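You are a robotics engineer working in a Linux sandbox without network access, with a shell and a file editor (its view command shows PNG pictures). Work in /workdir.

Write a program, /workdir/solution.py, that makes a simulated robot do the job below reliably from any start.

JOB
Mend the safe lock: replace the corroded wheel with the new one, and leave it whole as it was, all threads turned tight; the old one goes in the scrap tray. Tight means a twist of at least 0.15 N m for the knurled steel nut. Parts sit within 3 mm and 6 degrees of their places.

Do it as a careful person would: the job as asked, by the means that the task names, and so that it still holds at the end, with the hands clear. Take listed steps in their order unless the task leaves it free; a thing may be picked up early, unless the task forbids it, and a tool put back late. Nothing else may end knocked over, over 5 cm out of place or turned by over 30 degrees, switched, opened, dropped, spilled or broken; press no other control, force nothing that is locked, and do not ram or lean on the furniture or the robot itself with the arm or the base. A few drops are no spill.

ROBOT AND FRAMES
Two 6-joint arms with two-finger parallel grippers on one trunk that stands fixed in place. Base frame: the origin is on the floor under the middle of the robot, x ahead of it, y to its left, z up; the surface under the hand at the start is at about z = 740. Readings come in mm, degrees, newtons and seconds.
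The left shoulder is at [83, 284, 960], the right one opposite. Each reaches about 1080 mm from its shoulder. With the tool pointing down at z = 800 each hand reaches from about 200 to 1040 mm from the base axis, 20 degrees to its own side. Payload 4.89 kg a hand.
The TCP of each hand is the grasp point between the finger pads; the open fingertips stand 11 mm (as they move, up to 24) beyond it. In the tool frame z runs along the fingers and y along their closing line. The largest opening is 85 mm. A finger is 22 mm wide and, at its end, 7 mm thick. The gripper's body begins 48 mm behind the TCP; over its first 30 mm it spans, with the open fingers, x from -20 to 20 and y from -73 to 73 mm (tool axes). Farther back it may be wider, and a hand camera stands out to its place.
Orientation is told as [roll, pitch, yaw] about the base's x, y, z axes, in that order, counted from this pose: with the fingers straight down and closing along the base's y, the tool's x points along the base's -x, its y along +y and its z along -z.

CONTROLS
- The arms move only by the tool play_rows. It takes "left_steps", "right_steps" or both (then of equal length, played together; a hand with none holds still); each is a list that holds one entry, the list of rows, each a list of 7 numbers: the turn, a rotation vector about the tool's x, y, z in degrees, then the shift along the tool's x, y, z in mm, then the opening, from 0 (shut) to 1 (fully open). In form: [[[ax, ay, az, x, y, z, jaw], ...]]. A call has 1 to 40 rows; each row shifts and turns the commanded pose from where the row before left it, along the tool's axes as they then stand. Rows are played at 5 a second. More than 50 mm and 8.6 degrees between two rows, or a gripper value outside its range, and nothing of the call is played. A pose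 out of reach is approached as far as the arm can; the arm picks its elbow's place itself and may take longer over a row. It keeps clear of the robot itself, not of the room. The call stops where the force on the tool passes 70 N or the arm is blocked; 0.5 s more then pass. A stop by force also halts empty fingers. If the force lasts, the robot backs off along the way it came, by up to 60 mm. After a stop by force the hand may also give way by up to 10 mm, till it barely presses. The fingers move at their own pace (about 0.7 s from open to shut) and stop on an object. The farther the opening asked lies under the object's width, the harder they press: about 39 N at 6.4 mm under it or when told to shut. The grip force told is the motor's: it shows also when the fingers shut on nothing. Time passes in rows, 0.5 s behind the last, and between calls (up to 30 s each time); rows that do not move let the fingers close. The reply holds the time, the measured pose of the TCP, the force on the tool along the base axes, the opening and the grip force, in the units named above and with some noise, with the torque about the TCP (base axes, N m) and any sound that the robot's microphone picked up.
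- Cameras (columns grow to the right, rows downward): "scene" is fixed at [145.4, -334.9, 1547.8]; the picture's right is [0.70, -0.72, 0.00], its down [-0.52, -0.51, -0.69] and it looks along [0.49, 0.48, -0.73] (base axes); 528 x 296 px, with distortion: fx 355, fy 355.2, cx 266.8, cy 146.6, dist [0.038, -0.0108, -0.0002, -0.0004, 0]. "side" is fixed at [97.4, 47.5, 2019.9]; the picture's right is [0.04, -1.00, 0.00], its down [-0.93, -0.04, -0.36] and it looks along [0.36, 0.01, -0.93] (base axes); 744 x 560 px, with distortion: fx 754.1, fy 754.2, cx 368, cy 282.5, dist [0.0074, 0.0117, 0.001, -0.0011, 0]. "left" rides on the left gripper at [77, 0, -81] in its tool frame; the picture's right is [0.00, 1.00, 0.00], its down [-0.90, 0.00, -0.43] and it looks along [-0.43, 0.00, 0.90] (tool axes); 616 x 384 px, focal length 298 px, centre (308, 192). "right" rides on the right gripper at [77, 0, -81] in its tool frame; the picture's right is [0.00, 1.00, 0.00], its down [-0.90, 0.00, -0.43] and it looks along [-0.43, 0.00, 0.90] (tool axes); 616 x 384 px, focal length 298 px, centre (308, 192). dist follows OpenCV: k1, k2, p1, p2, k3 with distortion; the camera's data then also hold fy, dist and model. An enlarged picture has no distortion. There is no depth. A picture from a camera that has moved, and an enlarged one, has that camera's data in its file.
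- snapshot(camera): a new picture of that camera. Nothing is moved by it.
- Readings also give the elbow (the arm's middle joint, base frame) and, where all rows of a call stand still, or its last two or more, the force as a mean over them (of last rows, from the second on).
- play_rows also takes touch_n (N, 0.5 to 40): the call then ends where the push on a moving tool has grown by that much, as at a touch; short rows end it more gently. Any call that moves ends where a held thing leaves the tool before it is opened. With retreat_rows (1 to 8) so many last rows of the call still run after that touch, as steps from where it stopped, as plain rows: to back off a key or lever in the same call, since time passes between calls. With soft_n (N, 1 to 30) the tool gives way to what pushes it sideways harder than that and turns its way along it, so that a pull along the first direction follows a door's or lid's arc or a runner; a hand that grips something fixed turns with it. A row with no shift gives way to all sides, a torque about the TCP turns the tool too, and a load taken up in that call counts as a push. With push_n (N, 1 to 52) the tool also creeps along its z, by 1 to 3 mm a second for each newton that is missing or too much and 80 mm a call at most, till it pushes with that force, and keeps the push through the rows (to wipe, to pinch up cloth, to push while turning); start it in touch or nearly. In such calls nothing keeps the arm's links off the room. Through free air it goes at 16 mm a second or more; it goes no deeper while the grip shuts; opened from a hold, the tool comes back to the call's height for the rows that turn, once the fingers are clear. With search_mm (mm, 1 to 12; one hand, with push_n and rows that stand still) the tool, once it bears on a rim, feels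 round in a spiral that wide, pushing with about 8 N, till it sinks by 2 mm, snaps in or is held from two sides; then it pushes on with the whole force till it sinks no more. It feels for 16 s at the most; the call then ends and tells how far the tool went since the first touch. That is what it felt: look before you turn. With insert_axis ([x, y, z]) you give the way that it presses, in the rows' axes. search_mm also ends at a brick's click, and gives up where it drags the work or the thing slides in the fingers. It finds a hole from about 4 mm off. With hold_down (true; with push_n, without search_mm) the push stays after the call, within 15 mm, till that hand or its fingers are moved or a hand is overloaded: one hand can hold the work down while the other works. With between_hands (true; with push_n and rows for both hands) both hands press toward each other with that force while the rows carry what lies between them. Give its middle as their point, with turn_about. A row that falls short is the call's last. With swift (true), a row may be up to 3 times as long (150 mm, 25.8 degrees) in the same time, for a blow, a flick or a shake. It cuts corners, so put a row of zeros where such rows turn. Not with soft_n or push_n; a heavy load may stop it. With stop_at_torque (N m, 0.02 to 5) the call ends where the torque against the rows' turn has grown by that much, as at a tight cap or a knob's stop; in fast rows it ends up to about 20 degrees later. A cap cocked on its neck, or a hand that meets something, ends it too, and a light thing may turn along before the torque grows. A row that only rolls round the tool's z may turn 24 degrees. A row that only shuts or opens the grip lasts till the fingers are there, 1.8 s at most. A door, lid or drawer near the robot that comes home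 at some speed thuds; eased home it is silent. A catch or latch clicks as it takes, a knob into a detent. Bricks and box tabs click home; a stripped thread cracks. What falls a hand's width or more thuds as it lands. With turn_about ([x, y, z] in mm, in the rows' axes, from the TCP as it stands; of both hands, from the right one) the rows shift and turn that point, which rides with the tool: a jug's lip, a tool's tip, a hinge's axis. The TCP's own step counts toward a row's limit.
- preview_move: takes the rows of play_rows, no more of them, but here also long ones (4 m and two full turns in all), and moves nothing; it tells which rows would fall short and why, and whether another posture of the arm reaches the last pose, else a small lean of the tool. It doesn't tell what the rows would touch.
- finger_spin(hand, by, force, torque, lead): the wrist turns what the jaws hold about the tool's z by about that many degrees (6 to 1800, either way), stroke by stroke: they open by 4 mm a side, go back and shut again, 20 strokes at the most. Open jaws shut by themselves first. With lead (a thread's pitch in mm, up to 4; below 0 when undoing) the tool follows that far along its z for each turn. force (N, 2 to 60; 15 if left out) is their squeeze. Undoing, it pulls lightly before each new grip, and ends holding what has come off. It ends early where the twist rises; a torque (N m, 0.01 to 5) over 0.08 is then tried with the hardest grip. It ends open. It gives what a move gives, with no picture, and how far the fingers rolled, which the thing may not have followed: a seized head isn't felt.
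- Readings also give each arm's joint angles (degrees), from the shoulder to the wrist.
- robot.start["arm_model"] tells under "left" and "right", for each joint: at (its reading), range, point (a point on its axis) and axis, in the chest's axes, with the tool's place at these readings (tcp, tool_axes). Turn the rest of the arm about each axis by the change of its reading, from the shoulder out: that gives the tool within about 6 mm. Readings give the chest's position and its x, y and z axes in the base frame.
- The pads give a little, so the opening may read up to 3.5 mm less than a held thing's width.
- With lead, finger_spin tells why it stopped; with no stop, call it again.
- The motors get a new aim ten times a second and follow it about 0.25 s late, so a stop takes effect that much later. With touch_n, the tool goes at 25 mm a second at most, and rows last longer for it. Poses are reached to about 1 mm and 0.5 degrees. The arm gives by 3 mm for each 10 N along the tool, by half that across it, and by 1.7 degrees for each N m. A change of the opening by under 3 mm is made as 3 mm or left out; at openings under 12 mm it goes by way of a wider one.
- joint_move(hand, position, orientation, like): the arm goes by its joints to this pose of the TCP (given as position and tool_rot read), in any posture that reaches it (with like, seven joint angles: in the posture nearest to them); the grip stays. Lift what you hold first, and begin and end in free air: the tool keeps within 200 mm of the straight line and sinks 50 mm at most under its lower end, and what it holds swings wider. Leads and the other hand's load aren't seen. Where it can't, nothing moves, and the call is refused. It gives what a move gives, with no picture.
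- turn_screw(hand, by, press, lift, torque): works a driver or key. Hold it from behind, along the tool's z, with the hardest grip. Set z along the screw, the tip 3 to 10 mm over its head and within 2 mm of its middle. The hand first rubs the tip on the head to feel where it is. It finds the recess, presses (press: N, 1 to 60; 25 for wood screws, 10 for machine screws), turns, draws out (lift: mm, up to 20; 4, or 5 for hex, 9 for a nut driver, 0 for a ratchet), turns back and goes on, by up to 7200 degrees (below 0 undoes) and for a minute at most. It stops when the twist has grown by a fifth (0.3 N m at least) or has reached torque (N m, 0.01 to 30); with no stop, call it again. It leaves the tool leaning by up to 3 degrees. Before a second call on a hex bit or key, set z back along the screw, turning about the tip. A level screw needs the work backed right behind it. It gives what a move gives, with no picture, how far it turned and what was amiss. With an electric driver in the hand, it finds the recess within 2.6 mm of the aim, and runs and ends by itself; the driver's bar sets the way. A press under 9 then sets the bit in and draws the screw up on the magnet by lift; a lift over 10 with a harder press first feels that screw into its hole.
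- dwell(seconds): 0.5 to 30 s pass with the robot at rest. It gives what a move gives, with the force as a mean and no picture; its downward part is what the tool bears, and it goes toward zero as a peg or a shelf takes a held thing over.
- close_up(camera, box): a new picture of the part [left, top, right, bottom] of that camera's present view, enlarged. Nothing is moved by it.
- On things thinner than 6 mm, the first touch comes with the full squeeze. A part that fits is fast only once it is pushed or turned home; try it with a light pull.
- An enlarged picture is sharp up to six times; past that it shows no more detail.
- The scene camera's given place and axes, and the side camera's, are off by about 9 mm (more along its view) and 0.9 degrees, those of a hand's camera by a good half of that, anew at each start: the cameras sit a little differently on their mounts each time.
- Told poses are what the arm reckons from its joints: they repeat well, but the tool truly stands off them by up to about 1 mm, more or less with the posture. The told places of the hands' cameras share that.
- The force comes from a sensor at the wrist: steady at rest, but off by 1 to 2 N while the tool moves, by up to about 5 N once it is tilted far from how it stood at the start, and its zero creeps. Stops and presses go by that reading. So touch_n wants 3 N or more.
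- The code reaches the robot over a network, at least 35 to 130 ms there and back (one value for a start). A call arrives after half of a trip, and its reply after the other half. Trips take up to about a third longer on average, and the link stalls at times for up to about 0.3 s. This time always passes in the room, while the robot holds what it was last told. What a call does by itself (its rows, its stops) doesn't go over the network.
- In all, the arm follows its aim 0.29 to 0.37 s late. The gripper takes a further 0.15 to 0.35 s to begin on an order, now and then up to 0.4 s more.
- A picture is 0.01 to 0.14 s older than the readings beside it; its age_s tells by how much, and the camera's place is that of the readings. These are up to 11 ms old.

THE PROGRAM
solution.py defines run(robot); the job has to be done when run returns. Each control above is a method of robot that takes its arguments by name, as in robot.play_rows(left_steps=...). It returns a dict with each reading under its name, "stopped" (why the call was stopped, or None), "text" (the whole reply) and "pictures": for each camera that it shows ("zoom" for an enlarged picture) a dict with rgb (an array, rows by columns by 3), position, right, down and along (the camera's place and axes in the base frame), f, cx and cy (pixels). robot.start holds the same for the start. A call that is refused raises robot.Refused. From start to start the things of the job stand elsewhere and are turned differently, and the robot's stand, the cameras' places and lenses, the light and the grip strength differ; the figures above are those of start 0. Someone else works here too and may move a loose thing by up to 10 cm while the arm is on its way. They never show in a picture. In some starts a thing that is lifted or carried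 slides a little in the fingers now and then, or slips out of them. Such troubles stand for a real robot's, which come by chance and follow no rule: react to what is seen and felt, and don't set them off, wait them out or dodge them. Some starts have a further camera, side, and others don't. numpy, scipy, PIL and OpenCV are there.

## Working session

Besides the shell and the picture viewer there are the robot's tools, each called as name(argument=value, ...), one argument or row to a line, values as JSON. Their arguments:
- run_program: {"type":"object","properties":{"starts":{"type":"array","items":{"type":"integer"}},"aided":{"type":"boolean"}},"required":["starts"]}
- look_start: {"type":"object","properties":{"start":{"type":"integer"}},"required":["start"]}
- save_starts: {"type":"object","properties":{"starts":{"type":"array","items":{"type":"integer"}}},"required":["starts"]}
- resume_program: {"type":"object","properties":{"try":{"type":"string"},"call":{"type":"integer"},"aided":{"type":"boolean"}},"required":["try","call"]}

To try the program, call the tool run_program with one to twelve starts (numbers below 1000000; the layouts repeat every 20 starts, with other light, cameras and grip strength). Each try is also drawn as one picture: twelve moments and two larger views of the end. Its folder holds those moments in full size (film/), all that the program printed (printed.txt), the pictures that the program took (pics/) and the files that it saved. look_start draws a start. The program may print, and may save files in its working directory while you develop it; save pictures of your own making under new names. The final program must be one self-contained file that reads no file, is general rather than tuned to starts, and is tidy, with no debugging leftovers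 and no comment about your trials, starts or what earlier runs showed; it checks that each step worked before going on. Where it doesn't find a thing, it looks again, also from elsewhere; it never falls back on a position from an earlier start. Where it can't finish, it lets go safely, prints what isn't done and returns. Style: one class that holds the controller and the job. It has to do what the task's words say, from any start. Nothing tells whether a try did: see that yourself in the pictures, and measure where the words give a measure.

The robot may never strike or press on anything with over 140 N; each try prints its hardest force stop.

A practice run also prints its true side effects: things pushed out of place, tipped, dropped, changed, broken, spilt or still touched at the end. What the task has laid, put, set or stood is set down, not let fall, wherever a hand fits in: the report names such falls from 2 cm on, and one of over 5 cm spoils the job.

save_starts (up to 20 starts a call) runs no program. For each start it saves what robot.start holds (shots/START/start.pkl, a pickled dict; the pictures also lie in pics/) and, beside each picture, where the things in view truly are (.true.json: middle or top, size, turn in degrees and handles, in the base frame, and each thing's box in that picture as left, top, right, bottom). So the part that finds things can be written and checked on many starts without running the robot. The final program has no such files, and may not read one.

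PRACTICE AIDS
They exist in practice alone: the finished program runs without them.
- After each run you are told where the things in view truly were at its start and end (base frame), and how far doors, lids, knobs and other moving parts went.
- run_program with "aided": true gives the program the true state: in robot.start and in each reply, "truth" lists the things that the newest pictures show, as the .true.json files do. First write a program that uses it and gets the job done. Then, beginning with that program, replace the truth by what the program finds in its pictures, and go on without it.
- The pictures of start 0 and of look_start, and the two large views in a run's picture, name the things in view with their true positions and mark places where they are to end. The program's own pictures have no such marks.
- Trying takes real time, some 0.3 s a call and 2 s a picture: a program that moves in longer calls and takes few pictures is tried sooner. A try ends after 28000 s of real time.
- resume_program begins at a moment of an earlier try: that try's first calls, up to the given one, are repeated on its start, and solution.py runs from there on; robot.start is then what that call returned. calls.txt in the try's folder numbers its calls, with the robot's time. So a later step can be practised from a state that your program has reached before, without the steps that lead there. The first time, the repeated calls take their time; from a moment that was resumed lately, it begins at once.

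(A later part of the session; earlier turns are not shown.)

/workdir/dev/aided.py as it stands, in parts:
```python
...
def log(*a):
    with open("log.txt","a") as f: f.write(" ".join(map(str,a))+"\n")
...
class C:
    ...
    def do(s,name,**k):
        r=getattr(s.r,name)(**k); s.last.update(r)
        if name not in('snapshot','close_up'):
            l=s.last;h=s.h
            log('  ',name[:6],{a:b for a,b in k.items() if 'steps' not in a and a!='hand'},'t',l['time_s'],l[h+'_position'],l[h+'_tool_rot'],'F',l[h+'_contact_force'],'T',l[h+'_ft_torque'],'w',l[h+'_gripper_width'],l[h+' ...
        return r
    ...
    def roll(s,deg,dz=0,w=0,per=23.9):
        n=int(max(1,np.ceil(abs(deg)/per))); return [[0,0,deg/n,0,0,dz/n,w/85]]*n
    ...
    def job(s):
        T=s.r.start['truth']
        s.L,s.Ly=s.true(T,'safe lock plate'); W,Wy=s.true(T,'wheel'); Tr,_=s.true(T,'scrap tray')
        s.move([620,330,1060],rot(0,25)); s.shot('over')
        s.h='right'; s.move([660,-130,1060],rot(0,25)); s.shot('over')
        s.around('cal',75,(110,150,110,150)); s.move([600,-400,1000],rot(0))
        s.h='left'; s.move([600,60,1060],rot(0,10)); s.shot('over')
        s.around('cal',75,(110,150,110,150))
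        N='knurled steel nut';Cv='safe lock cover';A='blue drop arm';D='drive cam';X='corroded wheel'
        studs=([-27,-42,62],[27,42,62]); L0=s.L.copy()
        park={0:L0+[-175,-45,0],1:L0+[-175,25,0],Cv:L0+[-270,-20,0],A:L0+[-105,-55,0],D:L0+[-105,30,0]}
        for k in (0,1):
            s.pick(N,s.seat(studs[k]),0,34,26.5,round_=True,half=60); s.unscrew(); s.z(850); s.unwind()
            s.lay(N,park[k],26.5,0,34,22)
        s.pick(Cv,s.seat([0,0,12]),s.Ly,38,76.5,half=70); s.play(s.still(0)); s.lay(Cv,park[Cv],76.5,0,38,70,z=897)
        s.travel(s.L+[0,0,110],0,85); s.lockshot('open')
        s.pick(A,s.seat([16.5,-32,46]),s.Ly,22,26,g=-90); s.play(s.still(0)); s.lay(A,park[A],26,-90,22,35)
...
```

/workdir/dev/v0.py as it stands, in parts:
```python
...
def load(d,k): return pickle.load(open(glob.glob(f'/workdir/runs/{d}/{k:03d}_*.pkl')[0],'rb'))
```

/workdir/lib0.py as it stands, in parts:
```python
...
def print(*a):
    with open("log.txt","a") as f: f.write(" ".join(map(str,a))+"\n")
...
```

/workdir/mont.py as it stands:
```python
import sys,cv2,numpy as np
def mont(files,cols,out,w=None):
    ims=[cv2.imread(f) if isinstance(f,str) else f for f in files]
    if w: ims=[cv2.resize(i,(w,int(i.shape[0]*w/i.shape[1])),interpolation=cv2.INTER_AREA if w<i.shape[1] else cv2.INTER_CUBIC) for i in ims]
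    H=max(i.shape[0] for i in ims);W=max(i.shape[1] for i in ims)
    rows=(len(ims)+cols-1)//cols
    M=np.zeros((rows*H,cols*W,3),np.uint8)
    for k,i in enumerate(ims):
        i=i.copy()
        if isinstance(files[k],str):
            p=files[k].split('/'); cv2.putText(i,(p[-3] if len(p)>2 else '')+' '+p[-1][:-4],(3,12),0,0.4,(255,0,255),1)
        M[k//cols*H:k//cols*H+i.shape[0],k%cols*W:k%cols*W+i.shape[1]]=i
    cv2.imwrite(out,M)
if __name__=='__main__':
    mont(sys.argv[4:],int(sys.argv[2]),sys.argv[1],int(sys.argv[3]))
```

View /workdir/pics/m.png

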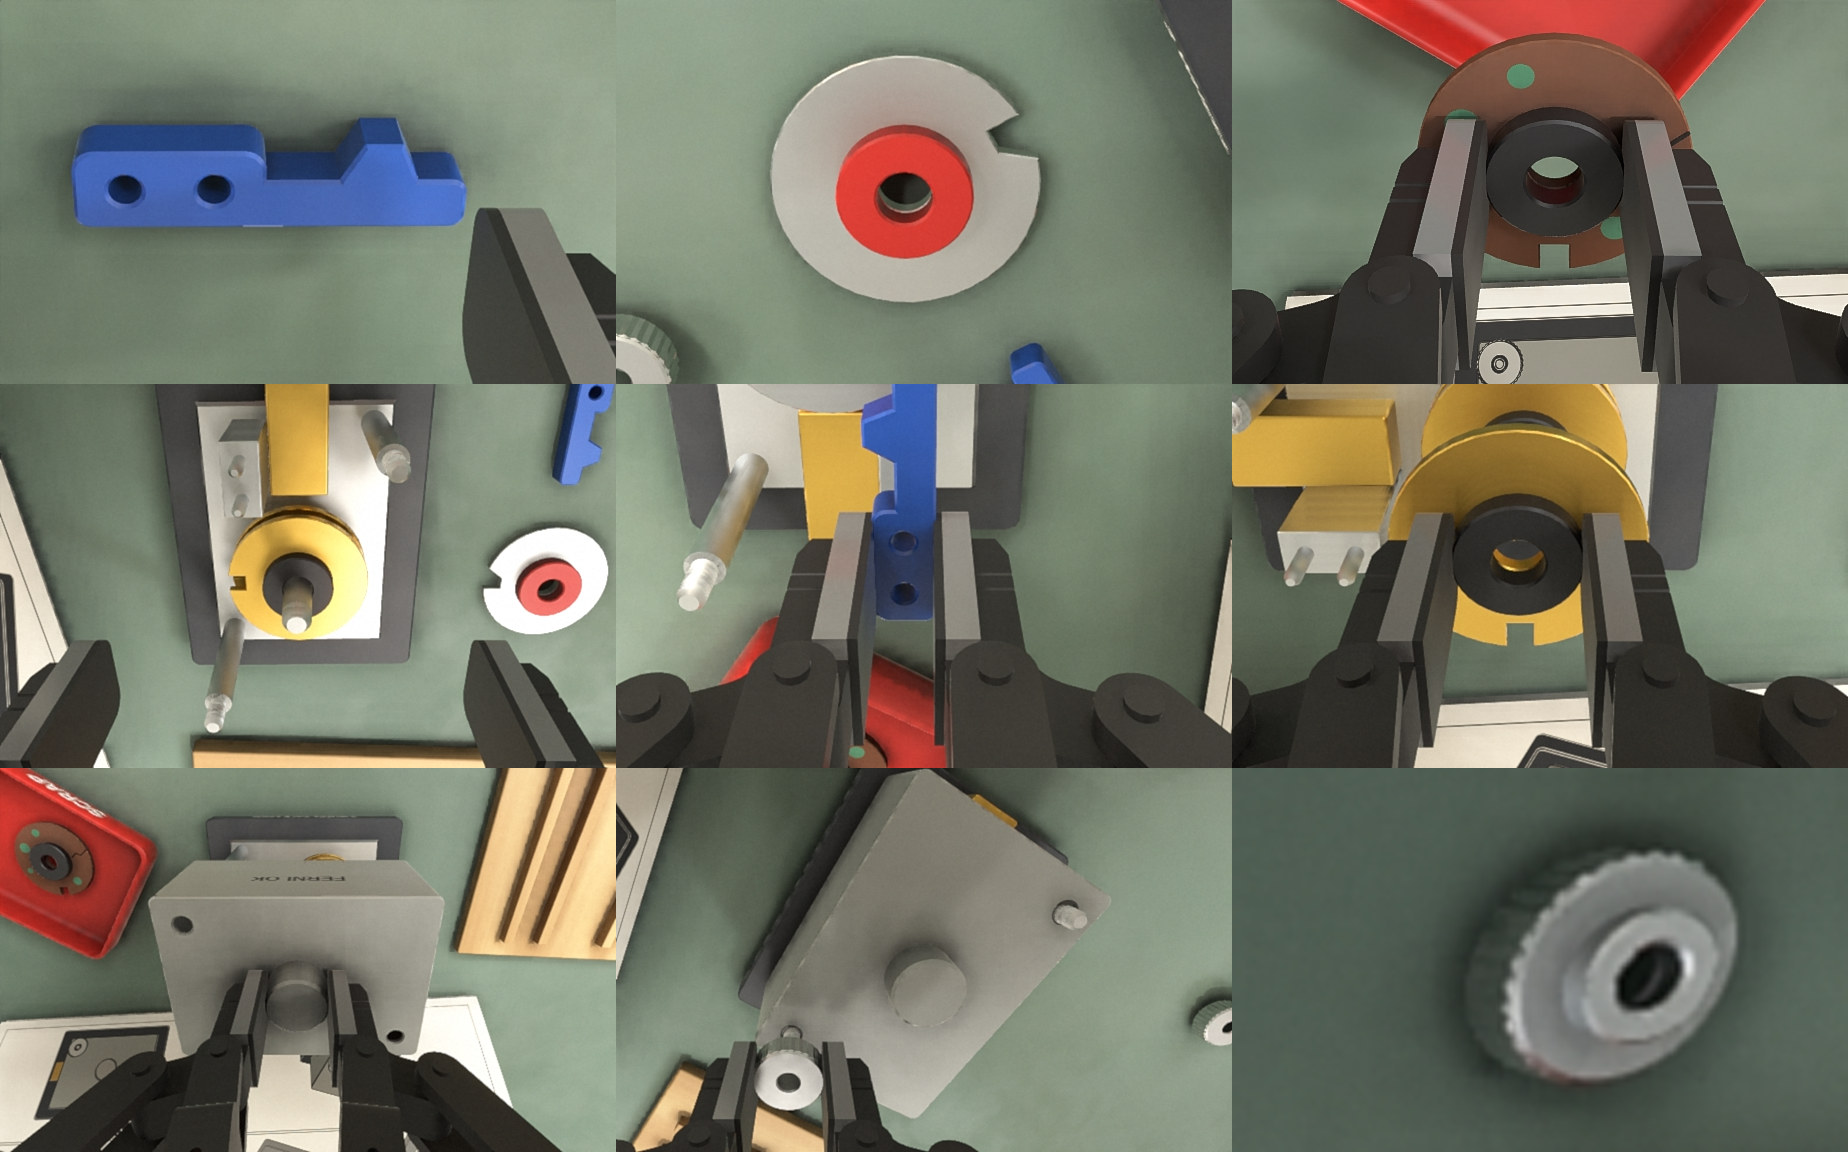

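```bash
cd /workdir/dev; cat > a_geom.py <<'E'
"""Mend the safe lock: open it, swap the corroded wheel for the new one, close it again.

Lengths are in mm, angles in degrees; a pose is a 4 x 4 matrix. Things are found by
fitting models of their edges to the pictures of the hand cameras.
"""
from types import SimpleNamespace

import cv2
import numpy as np
from scipy import ndimage
from scipy.spatial.transform import Rotation

UP = np.array([0.0, 0.0, 1.0])


# ---------------------------------------------------------------- geometry

def frame(place=(0, 0, 0), yaw=0.0, pitch=0.0, roll=0.0):
    pose = np.eye(4)
    pose[:3, :3] = Rotation.from_euler("xyz", [roll, pitch, yaw], degrees=True).as_matrix()
    pose[:3, 3] = place
    return pose


def twist(step):
    """The pose made of a shift and a rotation vector."""
    pose = np.eye(4)
    pose[:3, :3] = Rotation.from_rotvec(step[3:], degrees=True).as_matrix()
    pose[:3, 3] = step[:3]
    return pose


def step_between(first, second):
    """Shift and rotation vector that lead from one pose to another, in the first's axes."""
    change = np.linalg.inv(first) @ second
    return np.r_[change[:3, 3], Rotation.from_matrix(change[:3, :3]).as_rotvec(degrees=True)]


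def apply(pose, points):
    return np.asarray(points, float) @ pose[:3, :3].T + pose[:3, 3]


def moved_to(pose, place):
    pose = pose.copy()
    pose[:3, 3] = place
    return pose


def raised(pose, height):
    return moved_to(pose, pose[:3, 3] + height * UP)


def unit(vectors):
    return vectors / np.maximum(np.linalg.norm(vectors, axis=-1, keepdims=True), 1e-9)


def wrapped(angle):
    return (angle + 180.0) % 360.0 - 180.0


def yaw_of(pose):
    """Heading, taken from the y axis, so that it serves for parts and tools alike."""
    return np.degrees(np.arctan2(-pose[0, 1], pose[1, 1]))


def tilt_of(pose):
    return np.degrees(np.arccos(np.clip(pose[2, 2], -1, 1)))


# ---------------------------------------------------------------- edge models

def circle(radius, x=0.0, y=0.0, corners=None, span=(0, 360)):
    count = corners or int(12 + 2.5 * radius)
    angles = np.radians(np.linspace(*span, count, endpoint=span != (0, 360)))
    return np.c_[x + radius * np.cos(angles), y + radius * np.sin(angles)]


def oblong(x0, x1, y0, y1, radius=0.0):
    if not radius:
        return np.array([[x1, y1], [x0, y1], [x0, y0], [x1, y0]], float)
    centres = oblong(x0 + radius, x1 - radius, y0 + radius, y1 - radius)
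    return np.vstack([circle(radius, x, y, 4, (90 * k, 90 * k + 90))
                      for k, (x, y) in enumerate(centres)])


def model(points=(), tangents=(), solids=(), rods=()):
    """Edge points with their directions, convex solids that hide them, and round rods."""
    return SimpleNamespace(points=np.reshape(points, (-1, 3)), solids=list(solids),
                           tangents=np.reshape(tangents, (-1, 3)), rods=list(rods))


def joined(*models):
    return model(np.vstack([m.points for m in models]), np.vstack([m.tangents for m in models]),
                 [s for m in models for s in m.solids], [r for m in models for r in m.rods])


def placed(shape, pose):
    back = np.linalg.inv(pose)
    return model(apply(pose, shape.points), shape.tangents @ pose[:3, :3].T,
                 [planes @ back for planes in shape.solids],
                 [(apply(pose, axis), radius) for axis, radius in shape.rods])


def edge(outline, z, spacing=2.6, closed=True):
    """Edge points along a level outline."""
    corners = np.c_[outline, np.full(len(outline), z)]
    ends = np.roll(corners, -1, axis=0)[:None if closed else -1]
    points, tangents = [], []
    for a, b in zip(corners, ends):
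        count = 1 + int(np.linalg.norm(b - a) / spacing)
        points += [a + (b - a) * (k + 0.5) / count for k in range(count)]
        tangents += [unit(b - a)] * count
    return model(points, tangents)


def solid(outline, z0, z1):
    """A convex prism over a counter-clockwise outline, as the planes that bound it."""
    outline = np.array(outline, float)
    along = unit(np.roll(outline, -1, axis=0) - outline)
    out = np.c_[along[:, 1], -along[:, 0]]
    sides = np.c_[out, np.zeros(len(out)), -(out * outline).sum(1)]
    return model(solids=[np.vstack([sides, [0, 0, 1, -z1], [0, 0, -1, z0]])])


def rod(radius, z0, z1, x=0.0, y=0.0, spacing=2.6):
    """An upright cylinder; its two side edges depend on where it is seen from."""
    heights = np.linspace(z0, z1, 4 + int((z1 - z0) / spacing))[1:-1]
    axis = np.array([[x, y, z] for z in heights])
    return joined(solid(circle(radius, x, y, 20), z0, z1), model(rods=[(axis, radius)]))


def hidden(points, eye, solids):
    """Which points have a solid between them and the eye."""
    result = np.zeros(len(points), bool)
    for planes in solids:
        here = points @ planes[:, :3].T + planes[:, 3] + 0.3
        there = eye @ planes[:, :3].T + planes[:, 3] + 0.3
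        crossing = here / (here - there + 1e-12)
        enter = np.where(here > there, crossing, 0).max(1).clip(0)
        leave = np.where(here <= there, crossing, 1).min(1).clip(None, 1)
        result |= enter < leave
    return result


def visible_edges(shape, eye, screens=()):
    """The edge points that the eye sees, and the way across each edge as it sees it."""
    points, tangents = [shape.points], [shape.tangents]
    for axis, radius in shape.rods:
        along = unit(axis[-1] - axis[0])
        toward = eye - axis[0] - along * ((eye - axis[0]) @ along)
        share = radius / max(np.linalg.norm(toward), radius)
        side = np.cross(along, unit(toward)) * np.sqrt(1 - share ** 2)
        for sign in (1, -1):
            points.append(axis + radius * (share * unit(toward) + sign * side))
            tangents.append(np.tile(along, (len(axis), 1)))
    points = np.vstack(points)
    across = np.cross(unit(points - eye), np.vstack(tangents))
    keep = np.linalg.norm(across, axis=1) > 0.25
    keep &= ~hidden(points, eye, [*shape.solids, *screens])
    return points[keep], unit(across[keep])

E
cat > c_vis.py <<'E'

# ---------------------------------------------------------------- pictures

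def make_view(picture, mount, screens=()):
    """A picture with its camera's pose, corrected by the error of the camera's mount."""
    told = np.eye(4)
    axes = np.column_stack([picture[key] for key in ("right", "down", "along")])
    told[:3, :3] = Rotation.from_matrix(axes).as_matrix()
    told[:3, 3] = picture["position"]
    rgb = np.asarray(picture["rgb"], np.float32)
    return SimpleNamespace(rgb=rgb, told=told, pose=told @ mount, focal=picture["f"],
                           centre=np.array([picture["cx"], picture["cy"]]) - 0.5,
                           screens=list(screens), slopes={})


def project(view, points):
    local = (points - view.pose[:3, 3]) @ view.pose[:3, :3]
    return view.focal * local[..., :2] / np.maximum(local[..., 2:], 1.0) + view.centre


def in_picture(view, points, border=2):
    pixels = project(view, points)
    size = np.array(view.rgb.shape[1::-1])
    return ((pixels >= border) & (pixels <= size - 1 - border)).all(-1)


def sample(image, pixels):
    pixels = pixels.astype(np.float32)
    return cv2.remap(image, pixels[..., 0], pixels[..., 1], cv2.INTER_LINEAR,
                     borderMode=cv2.BORDER_REPLICATE)


def gradients(rgb, blur):
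    """Colour gradients along columns and rows, and the size of those that are mere grain."""
    image = cv2.GaussianBlur(np.log(rgb + 40), (0, 0), blur)
    gx, gy = (cv2.Sobel(image, cv2.CV_32F, *way, scale=blur / 8) for way in ((1, 0), (0, 1)))
    size = np.sqrt((gx ** 2 + gy ** 2).sum(-1))[::3, ::3]
    return gx, gy, 2 * np.median(size) + 0.006


def edge_offsets(view, shape, reach):
    """For each visible model edge point: how far off the picture's edge is, and how clear."""
    eye = view.pose[:3, 3]
    points, across = visible_edges(shape, eye, view.screens)
    keep = in_picture(view, points)
    points, across = points[keep], across[keep]
    if len(points) == 0:
        return points, across, np.zeros(0), np.zeros(0)
    pixel = np.median((points - eye) @ view.pose[:3, 2]) / view.focal
    reach = max(reach, 1.1 * pixel)
    blur = 1.0 if reach < 5 * pixel else 2.0
    if blur not in view.slopes:
        view.slopes[blur] = gradients(view.rgb, blur)
    gx, gy, grain = view.slopes[blur]
    count = int(np.clip(2.5 * reach / (0.6 * blur * pixel), 4, 40))
    offsets = np.linspace(-2.5 * reach, 2.5 * reach, 2 * count + 1)
    pixels = project(view, points[:, None] + offsets[:, None] * across[:, None])
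    nx, ny = unit(pixels[:, -1] - pixels[:, 0]).T[:, :, None, None]
    gx, gy = sample(gx, pixels), sample(gy, pixels)
    slope = np.sqrt(((gx * nx + gy * ny) ** 2).sum(-1))
    askew = ((gx * ny - gy * nx) ** 2).sum(-1)[:, 1:-1]
    before, peak, after = slope[:, :-2], slope[:, 1:-1], slope[:, 2:]
    fraction = 0.5 * (after - before) / np.maximum(2 * peak - before - after, 1e-9)
    where = offsets[1:-1] + np.clip(fraction, -0.5, 0.5) * (offsets[1] - offsets[0])
    clear = ((peak >= before) & (peak > after)) * peak ** 2 / (peak ** 2 + 6 * askew + grain ** 2)
    clear = clear * np.exp(-0.5 * (where / reach) ** 2)
    vote = clear ** 2 * np.sqrt(peak)
    return points, across, (vote * where).sum(1) / (vote.sum(1) + 1e-12), clear.max(1)


def leverage(points, across, pose):
    """How far each edge point moves across its edge for a small step in the pose's axes."""
    arms = np.radians(np.cross(points - pose[:3, 3], across))
    return np.c_[across @ pose[:3, :3], arms @ pose[:3, :3]]


def likeness(views, shape, pose, reach=0.35):
    """The share of the model's visible edges that the pictures confirm."""
    shape = placed(shape, pose)
    clear = np.concatenate([edge_offsets(view, shape, reach)[3] for view in views])
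    return clear.sum() / max(len(clear), 0.2 * len(shape.points))


def fit(views, shape, pose, slack, axes=None, reaches=(2, 1.4, 1, 0.7, 0.5, 0.35, 0.25, 0.25)):
    """Refine a pose. Slack tells how freely it may shift along and turn about the axes."""
    axes = np.eye(4) if axes is None else axes
    slack = np.array(slack, float)
    total = np.zeros(6)
    middle = shape.points.mean(0)
    for reach in reaches:
        here = placed(shape, pose)
        found = [edge_offsets(view, here, reach) for view in views]
        points, across, offset, clear = (np.concatenate(column) for column in zip(*found))
        pivot = moved_to(axes, apply(pose, middle))
        rows = leverage(points, across, pivot) * slack
        weighted = rows.T * clear / (2 * reach) ** 2
        step = np.linalg.solve(weighted @ rows + np.eye(6), weighted @ offset - total)
        total += step
        pose = pivot @ twist(step * slack) @ np.linalg.inv(pivot) @ pose
    return pose


def fit_mount(views, shape, poses, height):
    """The camera's mount error and the level pose of a thing that it saw from several sides."""
    marks = []
    for view, pose in zip(views, poses):
        points, across, offset, clear = edge_offsets(view, placed(shape, pose), 0.3)
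        back = np.linalg.inv(view.pose)
        marks.append((apply(np.linalg.inv(pose), points), across @ back[:3, :3].T,
                      apply(back, points + offset[:, None] * across), clear))
    start = np.r_[np.zeros(6), poses[0][:2, 3], yaw_of(poses[0])]

    def misfit(x):
        pose = frame([x[6], x[7], height], x[8])
        result = [x[:6] / [8, 8, 8, 1, 1, 1]]
        for view, (points, across, seen, clear) in zip(views, marks):
            local = apply(np.linalg.inv(view.told @ twist(x[:6])) @ pose, points)
            result.append(((local - seen) * across).sum(1) * clear)
        return np.concatenate(result)

    best = optimize.least_squares(misfit, start, x_scale=1.0)
    x = best.x
    return twist(x[:6]), frame([x[6], x[7], height], x[8]), np.sqrt(np.mean(best.fun ** 2))


def top_view(view, centre, half, height, cell):
    """The picture laid onto a level plane: its colours, where they are valid, and the places."""
    ticks = np.arange(-int(half / cell), int(half / cell) + 1) * cell
    x, y = np.meshgrid(centre[0] + ticks, centre[1] + ticks)
    places = np.dstack([x, y, np.full_like(x, height)])
    pixels = cell * view.focal / np.linalg.norm(np.r_[centre[:2], height] - view.pose[:3, 3])
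    colours = sample(cv2.GaussianBlur(view.rgb, (0, 0), 0.1 + 0.35 * pixels),
                     project(view, places))
    sparse = places[::4, ::4]
    covered = hidden(sparse.reshape(-1, 3), view.pose[:3, 3], view.screens)
    covered = np.kron(covered.reshape(sparse.shape[:2]), np.ones((4, 4), bool))
    return colours, in_picture(view, places) & ~covered[:len(x), :len(x)], places


def candidates(view, shape, guesses, radius, cell=1.0, count=4):
    """Slide the model sideways from each guess; give the best (match, pose) pairs."""
    eye = view.pose[:3, 3]
    middles = np.array([apply(guess, shape.points.mean(0)) for guess in guesses])
    centre = middles.mean(0)
    outlines = []
    for guess in guesses:
        points, across = visible_edges(placed(shape, guess), eye)
        rays = points - eye
        flat = eye[:2] + rays[:, :2] * (centre[2] - eye[2]) / rays[:, 2:] - centre[:2]
        outlines.append((np.round(flat / cell).astype(int), unit(across[:, :2])))
    play = int(radius / cell) + 1
    extent = min(max(np.abs(cells).max() for cells, _ in outlines), int(130 / cell))
    colours, valid, _ = top_view(view, centre, (extent + play + 0.5) * cell, centre[2], cell)
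    gx, gy, grain = gradients(colours, 0.7)
    xx, yy, xy = (gx * gx).sum(-1), (gy * gy).sum(-1), (gx * gy).sum(-1)
    scale = valid / (xx + yy + (grain + 0.004) ** 2)
    field = np.dstack([(xx - yy) * scale, 2 * xy * scale]).astype(np.float32)
    found = []
    for guess, (cells, normals) in zip(guesses, outlines):
        keep = (np.abs(cells) <= extent).all(1)
        (column, row), (nx, ny) = (cells[keep] + extent).T, normals[keep].T
        stencil = np.zeros((2 * extent + 1, 2 * extent + 1, 2), np.float32)
        np.add.at(stencil, (row, column), np.c_[nx * nx - ny * ny, 2 * nx * ny])
        match = cv2.matchTemplate(field, stencil, cv2.TM_CCORR) / len(cells)
        _, best, _, spot = cv2.minMaxLoc(match)
        found.append((best, frame([*((np.array(spot) - play) * cell), 0]) @ guess))
    return sorted(found, key=lambda entry: -entry[0])[:count]

E
sed -i 's/from scipy import ndimage/from scipy import ndimage, optimize/' a_geom.py
cat > pshapes.py <<'E'
STUDS=[(-27,-42),(27,42)]
def cover(hx=37.7,hy=52.7,zt=49.8,bx=38,by=53,zb=0,kr=10.8,kz=64.3,kc=1.2,hr=4):
    return joined(edge(oblong(-hx,hx,-hy,hy,3),zt),edge(oblong(-bx,bx,-by,by,3),zb),solid(oblong(-38,38,-53,53,3),zb,50),
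      edge(circle(kr,corners=40),kz),edge(circle(12,corners=40),kz-kc),rod(12,50,63),edge(circle(12,corners=40),50),*[edge(circle(hr,x,y,20),50) for x,y in STUDS])
def nut(r=10.2,zt=13,hr=3.5,zr=3.5,cr=6.3):
    return joined(edge(circle(r,corners=40),zt),edge(circle(hr,corners=24),zt),edge(circle(10.7,corners=40),zr),rod(10.9,zr,12.4,spacing=1.3),rod(cr,0,3),edge(circle(cr,corners=30),0),edge(circle(hr,corners=24),0),solid(circle(r,corners=12),12,zt))
def base(hx=47.6,hy=64.6,zt=11.7):
    return joined(edge(oblong(-hx,hx,-hy,hy,5),zt),edge(oblong(-48,48,-65,65,5),.4),solid(oblong(-48,48,-65,65,5),0,12))
def inner(px=34,py=49,pz=15,bx=10,by0=-61,by1=-19,bz=29,sr=4,sz=59,tr=2.3,postr=3.4,postz=56,kx0=11,kx1=22,ky0=-44,ky1=-20,kz=45.8,pinx=16.5,piny=-32,pind=6,pinz=57.5,pinr=2,pr=5):
    m=[edge(oblong(-px,px,-py,py),pz),solid(oblong(-px,px,-py,py),12,pz),edge(oblong(-bx,bx,by0,by1),bz),solid(oblong(-bx,bx,by0,by1),15,bz),
       edge(oblong(kx0,kx1,ky0,ky1),kz),solid(oblong(kx0,kx1,ky0,ky1),15,kz),rod(pr,15,51,0,14),edge(circle(postr,0,14,20),postz)]
    for x,y in STUDS: m+=[rod(sr,15,58,x,y),edge(circle(sr,x,y,12),sz),rod(3,59,68,x,y),edge(circle(tr,x,y,16),71)]
    for s in(-1,1): m+=[rod(pinr,46,54,pinx,piny+s*pind,1.3),edge(circle(1.1,pinx,piny+s*pind,10),pinz)]
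    return joined(*m)
def wheel(cam=False,r=25.9,zd=3,hr=12.8,hz=8.9,br=5.7,nx=19.7,ny=3,ny2=-3,na=-6.6):
    a0=np.degrees(np.arcsin(ny/r)); rim=circle(r,corners=72,span=(a0,360+na))
    return joined(edge(rim,zd,closed=False),edge(rim,0.1,closed=False),edge(np.array([rim[-1],[nx,ny2],[nx,ny],rim[0]]),zd,1.1,False),solid(circle(26,corners=24),0,zd),
      edge(circle(hr,corners=44),hz),edge(circle(13,corners=44),zd),rod(13,zd,9),edge(circle(br,corners=24),hz))
def cam(r=25.9,zd=3,hr=12.8,hz=8.9,br=5.7,nx=19.7,ny=2,ny2=-3,na=-17): return wheel(True,r,zd,hr,hz,br,nx,ny,ny2,na)
def arm(x1=5.6,x0=-5.6,y0=-12.7,yh=12.7,xb=-1,y1=40,t0=23.3,t1=26.5,t2=31.5,t3=34,xt=-6.6,hr=2.6,zt=7.8):
    o=np.array([[x1-1.6,y0],[x1,y0+1.6],[x1,y1-1],[x1-1,y1],[xb+1,y1],[xb,y1-1],[xb,t3],[xt,t2],[xt,t1],[xb,t0],[xb,yh],[x0+1.6,yh],[x0,yh-1.6],[x0,y0+1.6],[x0+1.6,y0]])
    return joined(edge(o,zt,1.55),edge(o,.2,1.55),*[edge(circle(hr,0,y,18),z) for y in(-6,6) for z in(0.1,7.9)],solid(oblong(x0,x1,y0,yh,2),0,8),solid(oblong(xb,x1,yh-2,y1),0,8),solid(o[6:10],0,8))
def tip_length(w): return np.interp(w,[0,10,24.5,40.3,56.5,70.6,85.3],[24.1,24.3,24.1,22.7,19.9,16.2,11])
def gripper(w):
    t=tip_length(w); g=w/2; m=[]
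    for yaw in(0,180):
        m+=[placed(joined(solid(oblong(-12,12,g-.3,g+8.5),t-38,t+1),solid(oblong(-9,9,g+7,g+17),t-45,t-8),solid(oblong(-15,15,g+1,g+26),-60,t-36)),frame(yaw=yaw))]
    return joined(*m,solid(oblong(-21,21,-73,73),-80,-40))
E
cat > common.py <<'E'
import pickle,glob,sys,time,os
sys.path.append('/workdir')
from mont import mont
def loadv(f,mount=np.eye(4)):
    s=pickle.load(open(f,'rb')); T=np.eye(4); T[:3,:3]=s['R']; T[:3,3]=s['p']
    v=make_view(s['pic'],mount,placed(gripper(s['w']),T).solids); v.tool=T; v.truth=s['truth']; v.hand=s['hand']; v.file=f
    return v
def tpose(v,name,near=None):
    c=[t for t in v.truth if t['name']==name]
    if near is not None: c.sort(key=lambda t:np.linalg.norm(np.array(t['centre'])-near))
    t=c[0]; P=frame([*t['centre'][:2],t['foot_top_z'][0]],t['yaw']+90)
    return P@frame([.5,-13.6,0]) if 'arm' in name else P
def draw(v,shape,pose,text='',k=1):
    im=cv2.resize(v.rgb[:,:,::-1].astype(np.uint8),None,fx=k,fy=k,interpolation=cv2.INTER_CUBIC)
    p,a,o,c=edge_offsets(v,placed(shape,pose),.35)
    for q,w in zip((project(v,p)+.5)*k-.5,c): cv2.circle(im,(int(q[0]*16),int(q[1]*16)),14,(0,255,0) if w>.4 else (255,0,255),-1,cv2.LINE_AA,4)
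    cv2.putText(im,text,(4,16),0,.5,(255,255,255),1); return im
E
cat > t1.py <<'E'
for f in('a_geom','pshapes','c_vis','common'): exec(open(f'/workdir/dev/{f}.py').read())
np.set_printoptions(precision=2,suppress=True,linewidth=150)
closed=joined(base(),inner(),placed(cover(),frame([0,0,12])),*[placed(nut(),frame([x,y,62])) for x,y in STUDS])
M={};ims=[]
for d in sorted(glob.glob('/workdir/runs/007*')):
    V=[loadv(f) for f in sorted(glob.glob(d+'/*cal.pkl'))]
    for h in('left','right'):
        t=time.time(); vs=[v for v in V if v.hand==h]; L=tpose(vs[0],'safe lock plate'); ps=[];ms=[]
        for v in vs:
            m,p=candidates(v,closed,[L],15,1.5)[0]; ms.append(m); ps.append(fit([v],closed,p,[8,8,8,1,1,2]))
        for it in range(2):
            lk=[likeness([v],closed,p) for v,p in zip(vs,ps)]
            mount,P,rms=fit_mount(vs,closed,ps,740)
            for v in vs: v.pose=v.told@mount
            ps=[fit([v],closed,P,[2,2,2,.5,.5,1],reaches=(1,.7,.5,.35,.25)) for v in vs]
        print(d[-2:],h,np.array(ms),np.array(lk),step_between(np.eye(4),mount),step_between(L,P)[[0,1,5]],round(rms,3),round(time.time()-t,1))
        M[d,h]=mount
    if len(ims)<4: ims.append(draw(vs[1],closed,P,k=1.5))
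pickle.dump(M,open('mounts.pkl','wb')); mont(ims[:2],2,'../pics/m.png')
E
python3 t1.py
```

```text
t0 left [0.49 0.66 0.57 0.63] [0.62 0.64 0.65 0.67] [-0.8   3.8  -0.52  0.37 -0.12  0.1 ] [ 0.45 -0.08  0.32] 0.138 1.0
t0 right [0.44 0.5  0.32 0.55] [0.35 0.62 0.61 0.65] [-0.16  0.07  9.77 -0.53  0.28  0.04] [ 0.06 -0.39  0.01] 0.181 1.0
t1 left [0.49 0.76 0.65 0.69] [0.6  0.66 0.65 0.68] [ 0.18  1.84 -2.89  0.39  0.62  0.25] [ 0.38  0.07 -0.32] 0.194 1.0
t1 right [0.41 0.59 0.37 0.58] [0.62 0.62 0.57 0.62] [ 5.23  4.29 -4.47 -0.32 -0.34 -0.42] [-0.74 -0.3   0.51] 0.165 1.0
t2 left [0.39 0.5  0.49 0.49] [0.56 0.63 0.59 0.62] [-0.37 -3.43  9.38 -0.77  0.25  0.18] [ 0.5   0.38 -0.07] 0.159 0.9
t2 right [0.71 0.74 0.57 0.65] [0.68 0.7  0.66 0.65] [-3.97 -2.06 -2.4  -0.37 -0.33 -0.03] [-0.16  0.25  0.65] 0.149 0.9
t4 left [0.59 0.76 0.74 0.65] [0.6  0.64 0.67 0.62] [ 4.5  -3.47  1.08 -0.61  0.03  0.16] [0.02 0.1  0.21] 0.144 0.8
t4 right [0.44 0.57 0.38 0.66] [0.66 0.69 0.62 0.69] [-1.58  6.7  -4.61  0.16  0.06 -0.02] [-0.16 -0.31  0.51] 0.143 0.8
t5 left [0.5  0.71 0.65 0.65] [0.6  0.67 0.7  0.64] [-0.8   0.23 -4.37 -0.19  0.25 -0.02] [-0.4  -0.18  0.72] 0.147 0.9
t5 right [0.66 0.78 0.65 0.65] [0.67 0.68 0.63 0.65] [ 2.18  0.28 -0.2  -0.34  0.18 -0.06] [-0.19  0.13  0.02] 0.136 0.9
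t7 left [0.39 0.7  0.54 0.68] [0.56 0.66 0.65 0.63] [ 4.47  4.03 -2.06 -0.07 -0.16 -0.17] [-0.37 -0.05  0.25] 0.152 0.9
t7 right [0.5  0.46 0.38 0.45] [0.42 0.65 0.62 0.59] [ 1.73 -5.8   5.74  0.43  0.01 -0.38] [-0.17 -0.44  0.39] 0.267 0.9
t8 left [0.41 0.54 0.53 0.47] [0.49 0.66 0.69 0.66] [  3.87  -2.49 -12.66   0.67   0.32  -0.43] [-0.82 -0.28  0.06] 0.197 1.0
t8 right [0.72 0.77 0.64 0.71] [0.66 0.69 0.64 0.65] [-2.71  1.2   2.75  0.46  0.02  0.05] [-0.81  0.71 -0.28] 0.136 1.0
t9 left [0.43 0.62 0.49 0.58] [0.6  0.66 0.64 0.61] [ 4.81  0.04 -7.06 -0.33 -0.11 -0.15] [-0.25 -0.02  0.17] 0.144 1.0
t9 right [0.59 0.72 0.52 0.71] [0.68 0.67 0.64 0.69] [-0.49  4.38  0.04 -0.01 -0.65 -0.35] [-0.33 -0.71 -0.09] 0.149 0.9
```

View /workdir/pics/m.png

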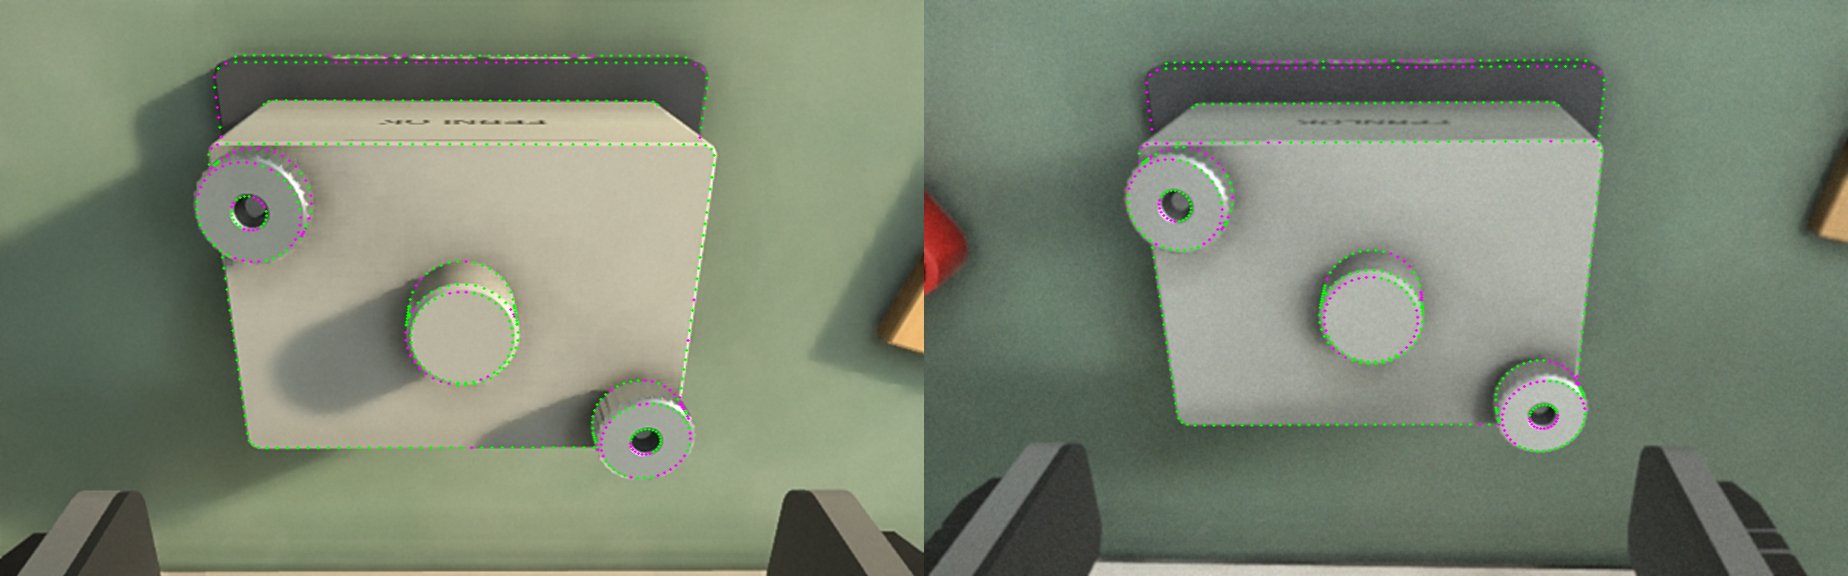

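```bash
cd /workdir/dev; cat > t2.py <<'E'
for f in('a_geom','pshapes','c_vis','common'): exec(open(f'/workdir/dev/{f}.py').read())
import inspect
np.set_printoptions(precision=2,suppress=True,linewidth=150)
M=pickle.load(open('mounts.pkl','rb'))
def views(tags):
    for d in sorted(glob.glob('/workdir/runs/007*')):
        for t in tags:
            for f in sorted(glob.glob(d+f'/*{t}.pkl')):
                v=loadv(f); v.pose=v.told@M[d,v.hand]; yield v
def bundle(name,fns,build,items,fixed=(),slack=[3,3,3,.4,.4,4]):
    par={(f.__name__,k):p.default for f in fns for k,p in inspect.signature(f).parameters.items() if k!='cam'}
    keys=[k for k in par if k[1] not in fixed]
    mk=lambda par: build(*[f(**{k[1]:x for k,x in par.items() if k[0]==f.__name__}) for f in fns])
    for it,reach in enumerate((.8,.6,.5,.4,.3,.25,.2,.2)):
        S=mk(par); Sd=[mk({**par,k:par[k]+1e-5}) for k in keys]; H=np.eye(len(keys))*3; g=np.zeros(len(keys))
        for e in items:
            v=e[0]; e[1]=P=fit([v],S,e[1],slack,reaches=(1.5,1,.8) if it==0 else (reach,))
            pts,ac,off,cl=edge_offsets(v,placed(S,P),reach)
            if len(pts)<20 or cl.mean()<.3: continue
            eye=apply(np.linalg.inv(P),v.pose[:3,3])
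            allp=lambda S: visible_edges(model(S.points,S.tangents,[],S.rods),eye)[0]
            A=allp(S); from scipy.spatial import cKDTree; ix=cKDTree(apply(P,A)).query(pts)[1]
            cols=[]
            for s in Sd:
                B=allp(s); cols.append((((B-A)[ix]@P[:3,:3].T)*ac).sum(1)/1e-5 if len(B)==len(A) else np.zeros(len(ix)))
            J=np.array(cols).T; K=leverage(pts,ac,P)*slack; W=cl[:,None]
            X=np.linalg.solve((K*W).T@K+np.eye(6)*.3,(K*W).T@np.c_[J,off]); R=(J*W).T@(np.c_[J,off]-K@X)
            H+=R[:,:-1]; g+=R[:,-1]
        for k,dx in zip(keys,np.linalg.solve(H,g)): par[k]+=dx*1.3
    S=mk(par); lk=np.array([likeness([e[0]],S,e[1]) for e in items])
    print(name,len(items),np.percentile(lk,[0,10,50]),' '.join(f'{k[1]}={x:.2f}' for k,x in par.items()))
    err=np.array([step_between(e[2],e[1]) for e in items]); print('   err med',np.median(err,0),'sd',err.std(0))
    return [draw(items[i][0],S,items[i][1]) for i in (0,-1)]
def its(tags,name):
    out=[]
    for v in views(tags):
        try: P=tpose(v,name,apply(v.tool,[0,0,30]))
        except IndexError: continue
        if in_picture(v,P[:3,3]): out.append([v,P,P])
    return out
ims=[]
w=sys.argv[1:]
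if 'a' in w:
  bundle('cover',[base,cover],lambda b,c:joined(b,inner(),placed(c,frame([0,0,12])),*[placed(nut(),frame([x,y,62])) for x,y in STUDS]),its(['cal'],'safe lock plate')[::3])
  ims+=bundle('open',[base,inner],lambda b,c:joined(b,c,placed(wheel(),frame([0,14,15])),placed(wheel(),frame([0,14,24]))),its(['bare'],'safe lock plate'))
if 'b' in w:
  ims+=bundle('nut',[nut],lambda n:n,its(['laid_nut','held_nut'],'knurled steel nut'),('zt',),[3,3,.3,.4,.4,0])
  ims+=bundle('cam',[cam],lambda n:n,its(['laid_cam','geo_cam','put_cam','pick_cam'],'drive cam'),('r','hz'))
  ims+=bundle('wheel',[wheel],lambda n:n,its(['039_pick_wheel','put_wheel'],'wheel'),('r','hz'))
  ims+=bundle('arm',[arm],lambda n:n,its(['laid_arm','geo_arm','put_arm','pick_arm'],'blue drop arm'))
mont(ims,4,f'../pics/m{w[0]}.png',500)
E
OMP_NUM_THREADS=1 python3 t2.py a & OMP_NUM_THREADS=1 python3 t2.py b; wait
```

```text
nut 28 [0.71 0.76 0.8 ] r=10.41 zt=13.00 hr=3.83 zr=3.98 cr=6.30
   err med [-0.36  0.16  0.16  0.01  0.02 -0.  ] sd [0.5  0.39 0.21 0.08 0.09 0.  ]
cam 30 [0.8  0.81 0.83] r=25.90 zd=4.25 hr=13.10 hz=8.90 br=5.32 nx=18.92 ny=2.12 ny2=-2.96 na=-17.46
   err med [ 0.81 -0.25 -2.36  0.13  0.31  0.32] sd [0.56 0.45 0.32 0.16 0.3  0.52]
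wheel 12 [0.81 0.81 0.82] r=25.90 zd=4.31 hr=13.11 hz=8.90 br=5.38 nx=19.38 ny=3.00 ny2=-2.94 na=-6.65
   err med [ 0.77 -0.06 -2.43 -0.02  0.47  0.49] sd [0.4  0.37 0.34 0.16 0.15 0.47]
arm 30 [0.76 0.77 0.85] x1=6.12 x0=-5.96 y0=-13.24 yh=12.76 xb=-1.50 y1=40.08 t0=22.86 t1=25.99 t2=30.99 t3=33.37 xt=-6.99 hr=2.28 zt=7.48
   err med [ 0.32 -0.5  -1.61 -0.05 -0.22  0.31] sd [0.59 0.67 0.73 0.26 0.38 0.34]
cover 22 [0.6  0.61 0.67] hx=47.60 hy=64.68 zt=11.57 hx=37.96 hy=52.95 zt=49.35 bx=38.19 by=53.09 zb=-0.02 kr=11.10 kz=64.37 kc=1.49 hr=4.00
   err med [-0.32 -0.02 -0.16 -0.01  0.03  0.16] sd [0.43 0.4  0.25 0.17 0.12 0.33]
open 24 [0.68 0.69 0.72] hx=47.51 hy=65.18 zt=10.59 px=33.39 py=48.45 pz=14.91 bx=10.93 by0=-62.08 by1=-20.11 bz=26.16 sr=4.53 sz=59.69 tr=2.10 postr=3.27 postz=54.76 kx0=9.97 kx1=22.08 ky0=-44.11 ky1=-19.92 kz=45.43 pinx=16.04 piny=-32.04 pind=6.01 pinz=56.81 pinr=2.02 pr=5.06
   err med [-0.16 -0.08 -1.    0.02  0.05  0.08] sd [0.57 0.55 0.16 0.14 0.14 0.38]
```

View /workdir/pics/mb.png

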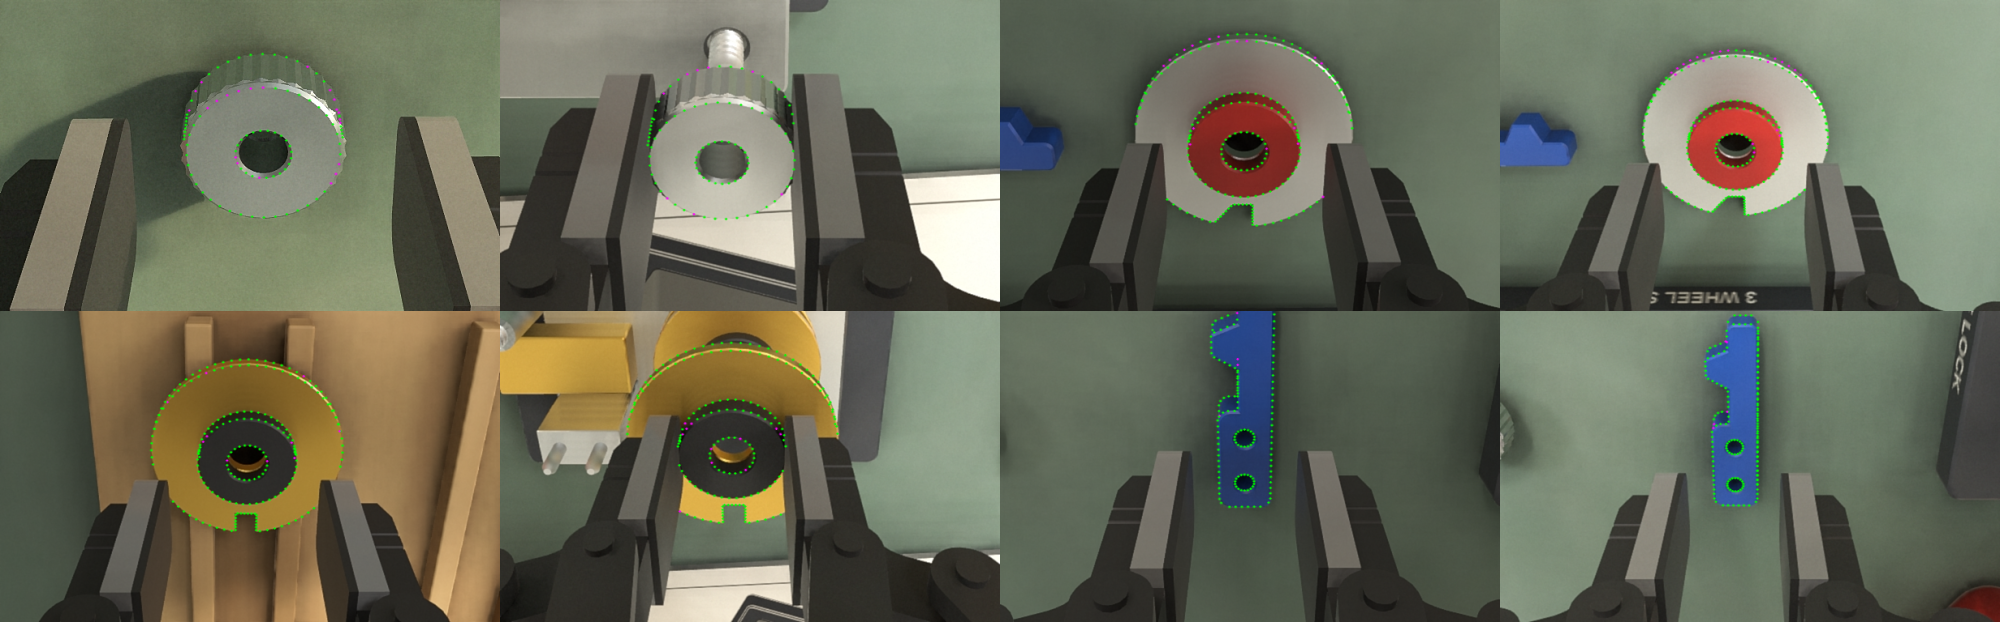

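```bash
cd /workdir/dev; ls; python3 - <<'E'
s=open('t2.py').read()
s=s[:s.index("ims=[]\nw=")]
s+='''
ims=[]
w=sys.argv[1:]
SL=[3,3,0,.2,.2,4]
if 'a' in w:
  ims+=bundle('open',[base,inner],lambda b,c:joined(b,c,placed(wheel(),frame([0,14,15])),placed(wheel(),frame([0,14,24]))),its(['bare'],'safe lock plate'),(),SL)
  ims+=bundle('cover',[cover],lambda n:n,its(['laid_cover','pick_cover','put_cover'],'safe lock cover'),(),SL)
if 'b' in w:
  ims+=bundle('cam',[cam],lambda n:n,its(['laid_cam','geo_cam','put_cam','pick_cam'],'drive cam'),(),SL)
  ims+=bundle('wheel',[wheel],lambda n:n,its(['039_pick_wheel','put_wheel'],'wheel'),(),SL)
  ims+=bundle('arm',[arm],lambda n:n,its(['laid_arm','geo_arm','put_arm'],'blue drop arm'),(),SL)
mont(ims,4,f'../pics/m{w[0]}.png',500)
'''
open('t2.py','w').write(s)
E
sed -i 's/bx=10,by0=-61,by1=-19,bz=29,sr=4,sz=59/bx=11,by0=-62,by1=-20,bz=27,sr=4.5,sz=60/; s/kx0=11/kx0=10/; s/pinx=16.5/pinx=16/; s/px=34,py=49/px=33.4,py=48.4/; s/x1=5.6,x0=-5.6,y0=-12.7,yh=12.7,xb=-1,y1=40,t0=23.3,t1=26.5,t2=31.5,t3=34,xt=-6.6/x1=6,x0=-6,y0=-13,yh=13,xb=-1.5,y1=40,t0=23,t1=26,t2=31,t3=33.5,xt=-7/' pshapes.py
OMP_NUM_THREADS=1 python3 t2.py a & OMP_NUM_THREADS=1 python3 t2.py b; wait
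```

```text
a_geom.py
aided.py
c_vis.py
common.py
m1.py
mounts.pkl
pshapes.py
t1.py
t2.py
v0.py
cam 30 [0.49 0.52 0.91] r=26.35 zd=0.16 hr=13.15 hz=5.43 br=5.47 nx=19.41 ny=2.10 ny2=-3.08 na=-17.33
   err med [ 0.83 -0.24 -0.    0.03 -0.27  0.25] sd [0.87 0.59 0.   0.13 0.33 0.49]
wheel 12 [0.75 0.75 0.79] r=25.95 zd=2.61 hr=12.92 hz=7.65 br=5.52 nx=19.51 ny=2.94 ny2=-2.96 na=-6.62
   err med [-0.01  0.05  0.    0.03  0.11  0.39] sd [0.5  0.35 0.   0.06 0.14 0.45]
arm 18 [0.76 0.78 0.86] x1=6.15 x0=-5.73 y0=-13.05 yh=12.56 xb=-1.35 y1=39.51 t0=22.50 t1=25.60 t2=30.51 t3=32.87 xt=-6.78 hr=2.26 zt=7.39
   err med [-0.02  0.49 -0.01  0.06 -0.08  0.28] sd [0.49 0.44 0.01 0.08 0.11 0.34]
open 24 [0.65 0.67 0.7 ] hx=47.68 hy=64.67 zt=10.64 px=33.26 py=48.29 pz=14.61 bx=10.92 by0=-61.85 by1=-19.99 bz=25.75 sr=4.52 sz=59.06 tr=2.02 postr=3.26 postz=54.21 kx0=9.90 kx1=21.98 ky0=-43.95 ky1=-19.82 kz=44.88 pinx=15.94 piny=-31.91 pind=5.99 pinz=56.21 pinr=2.01 pr=5.05
   err med [-0.18 -0.17  0.   -0.    0.03  0.09] sd [0.51 0.45 0.01 0.23 0.15 0.38]
cover 24 [0.64 0.65 0.71] hx=37.86 hy=52.80 zt=49.54 bx=37.77 by=53.01 zb=-0.12 kr=10.89 kz=64.11 kc=1.17 hr=3.34
   err med [-0.21  0.1   0.    0.06  0.01  0.09] sd [0.33 0.33 0.   0.09 0.21 0.34]
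```

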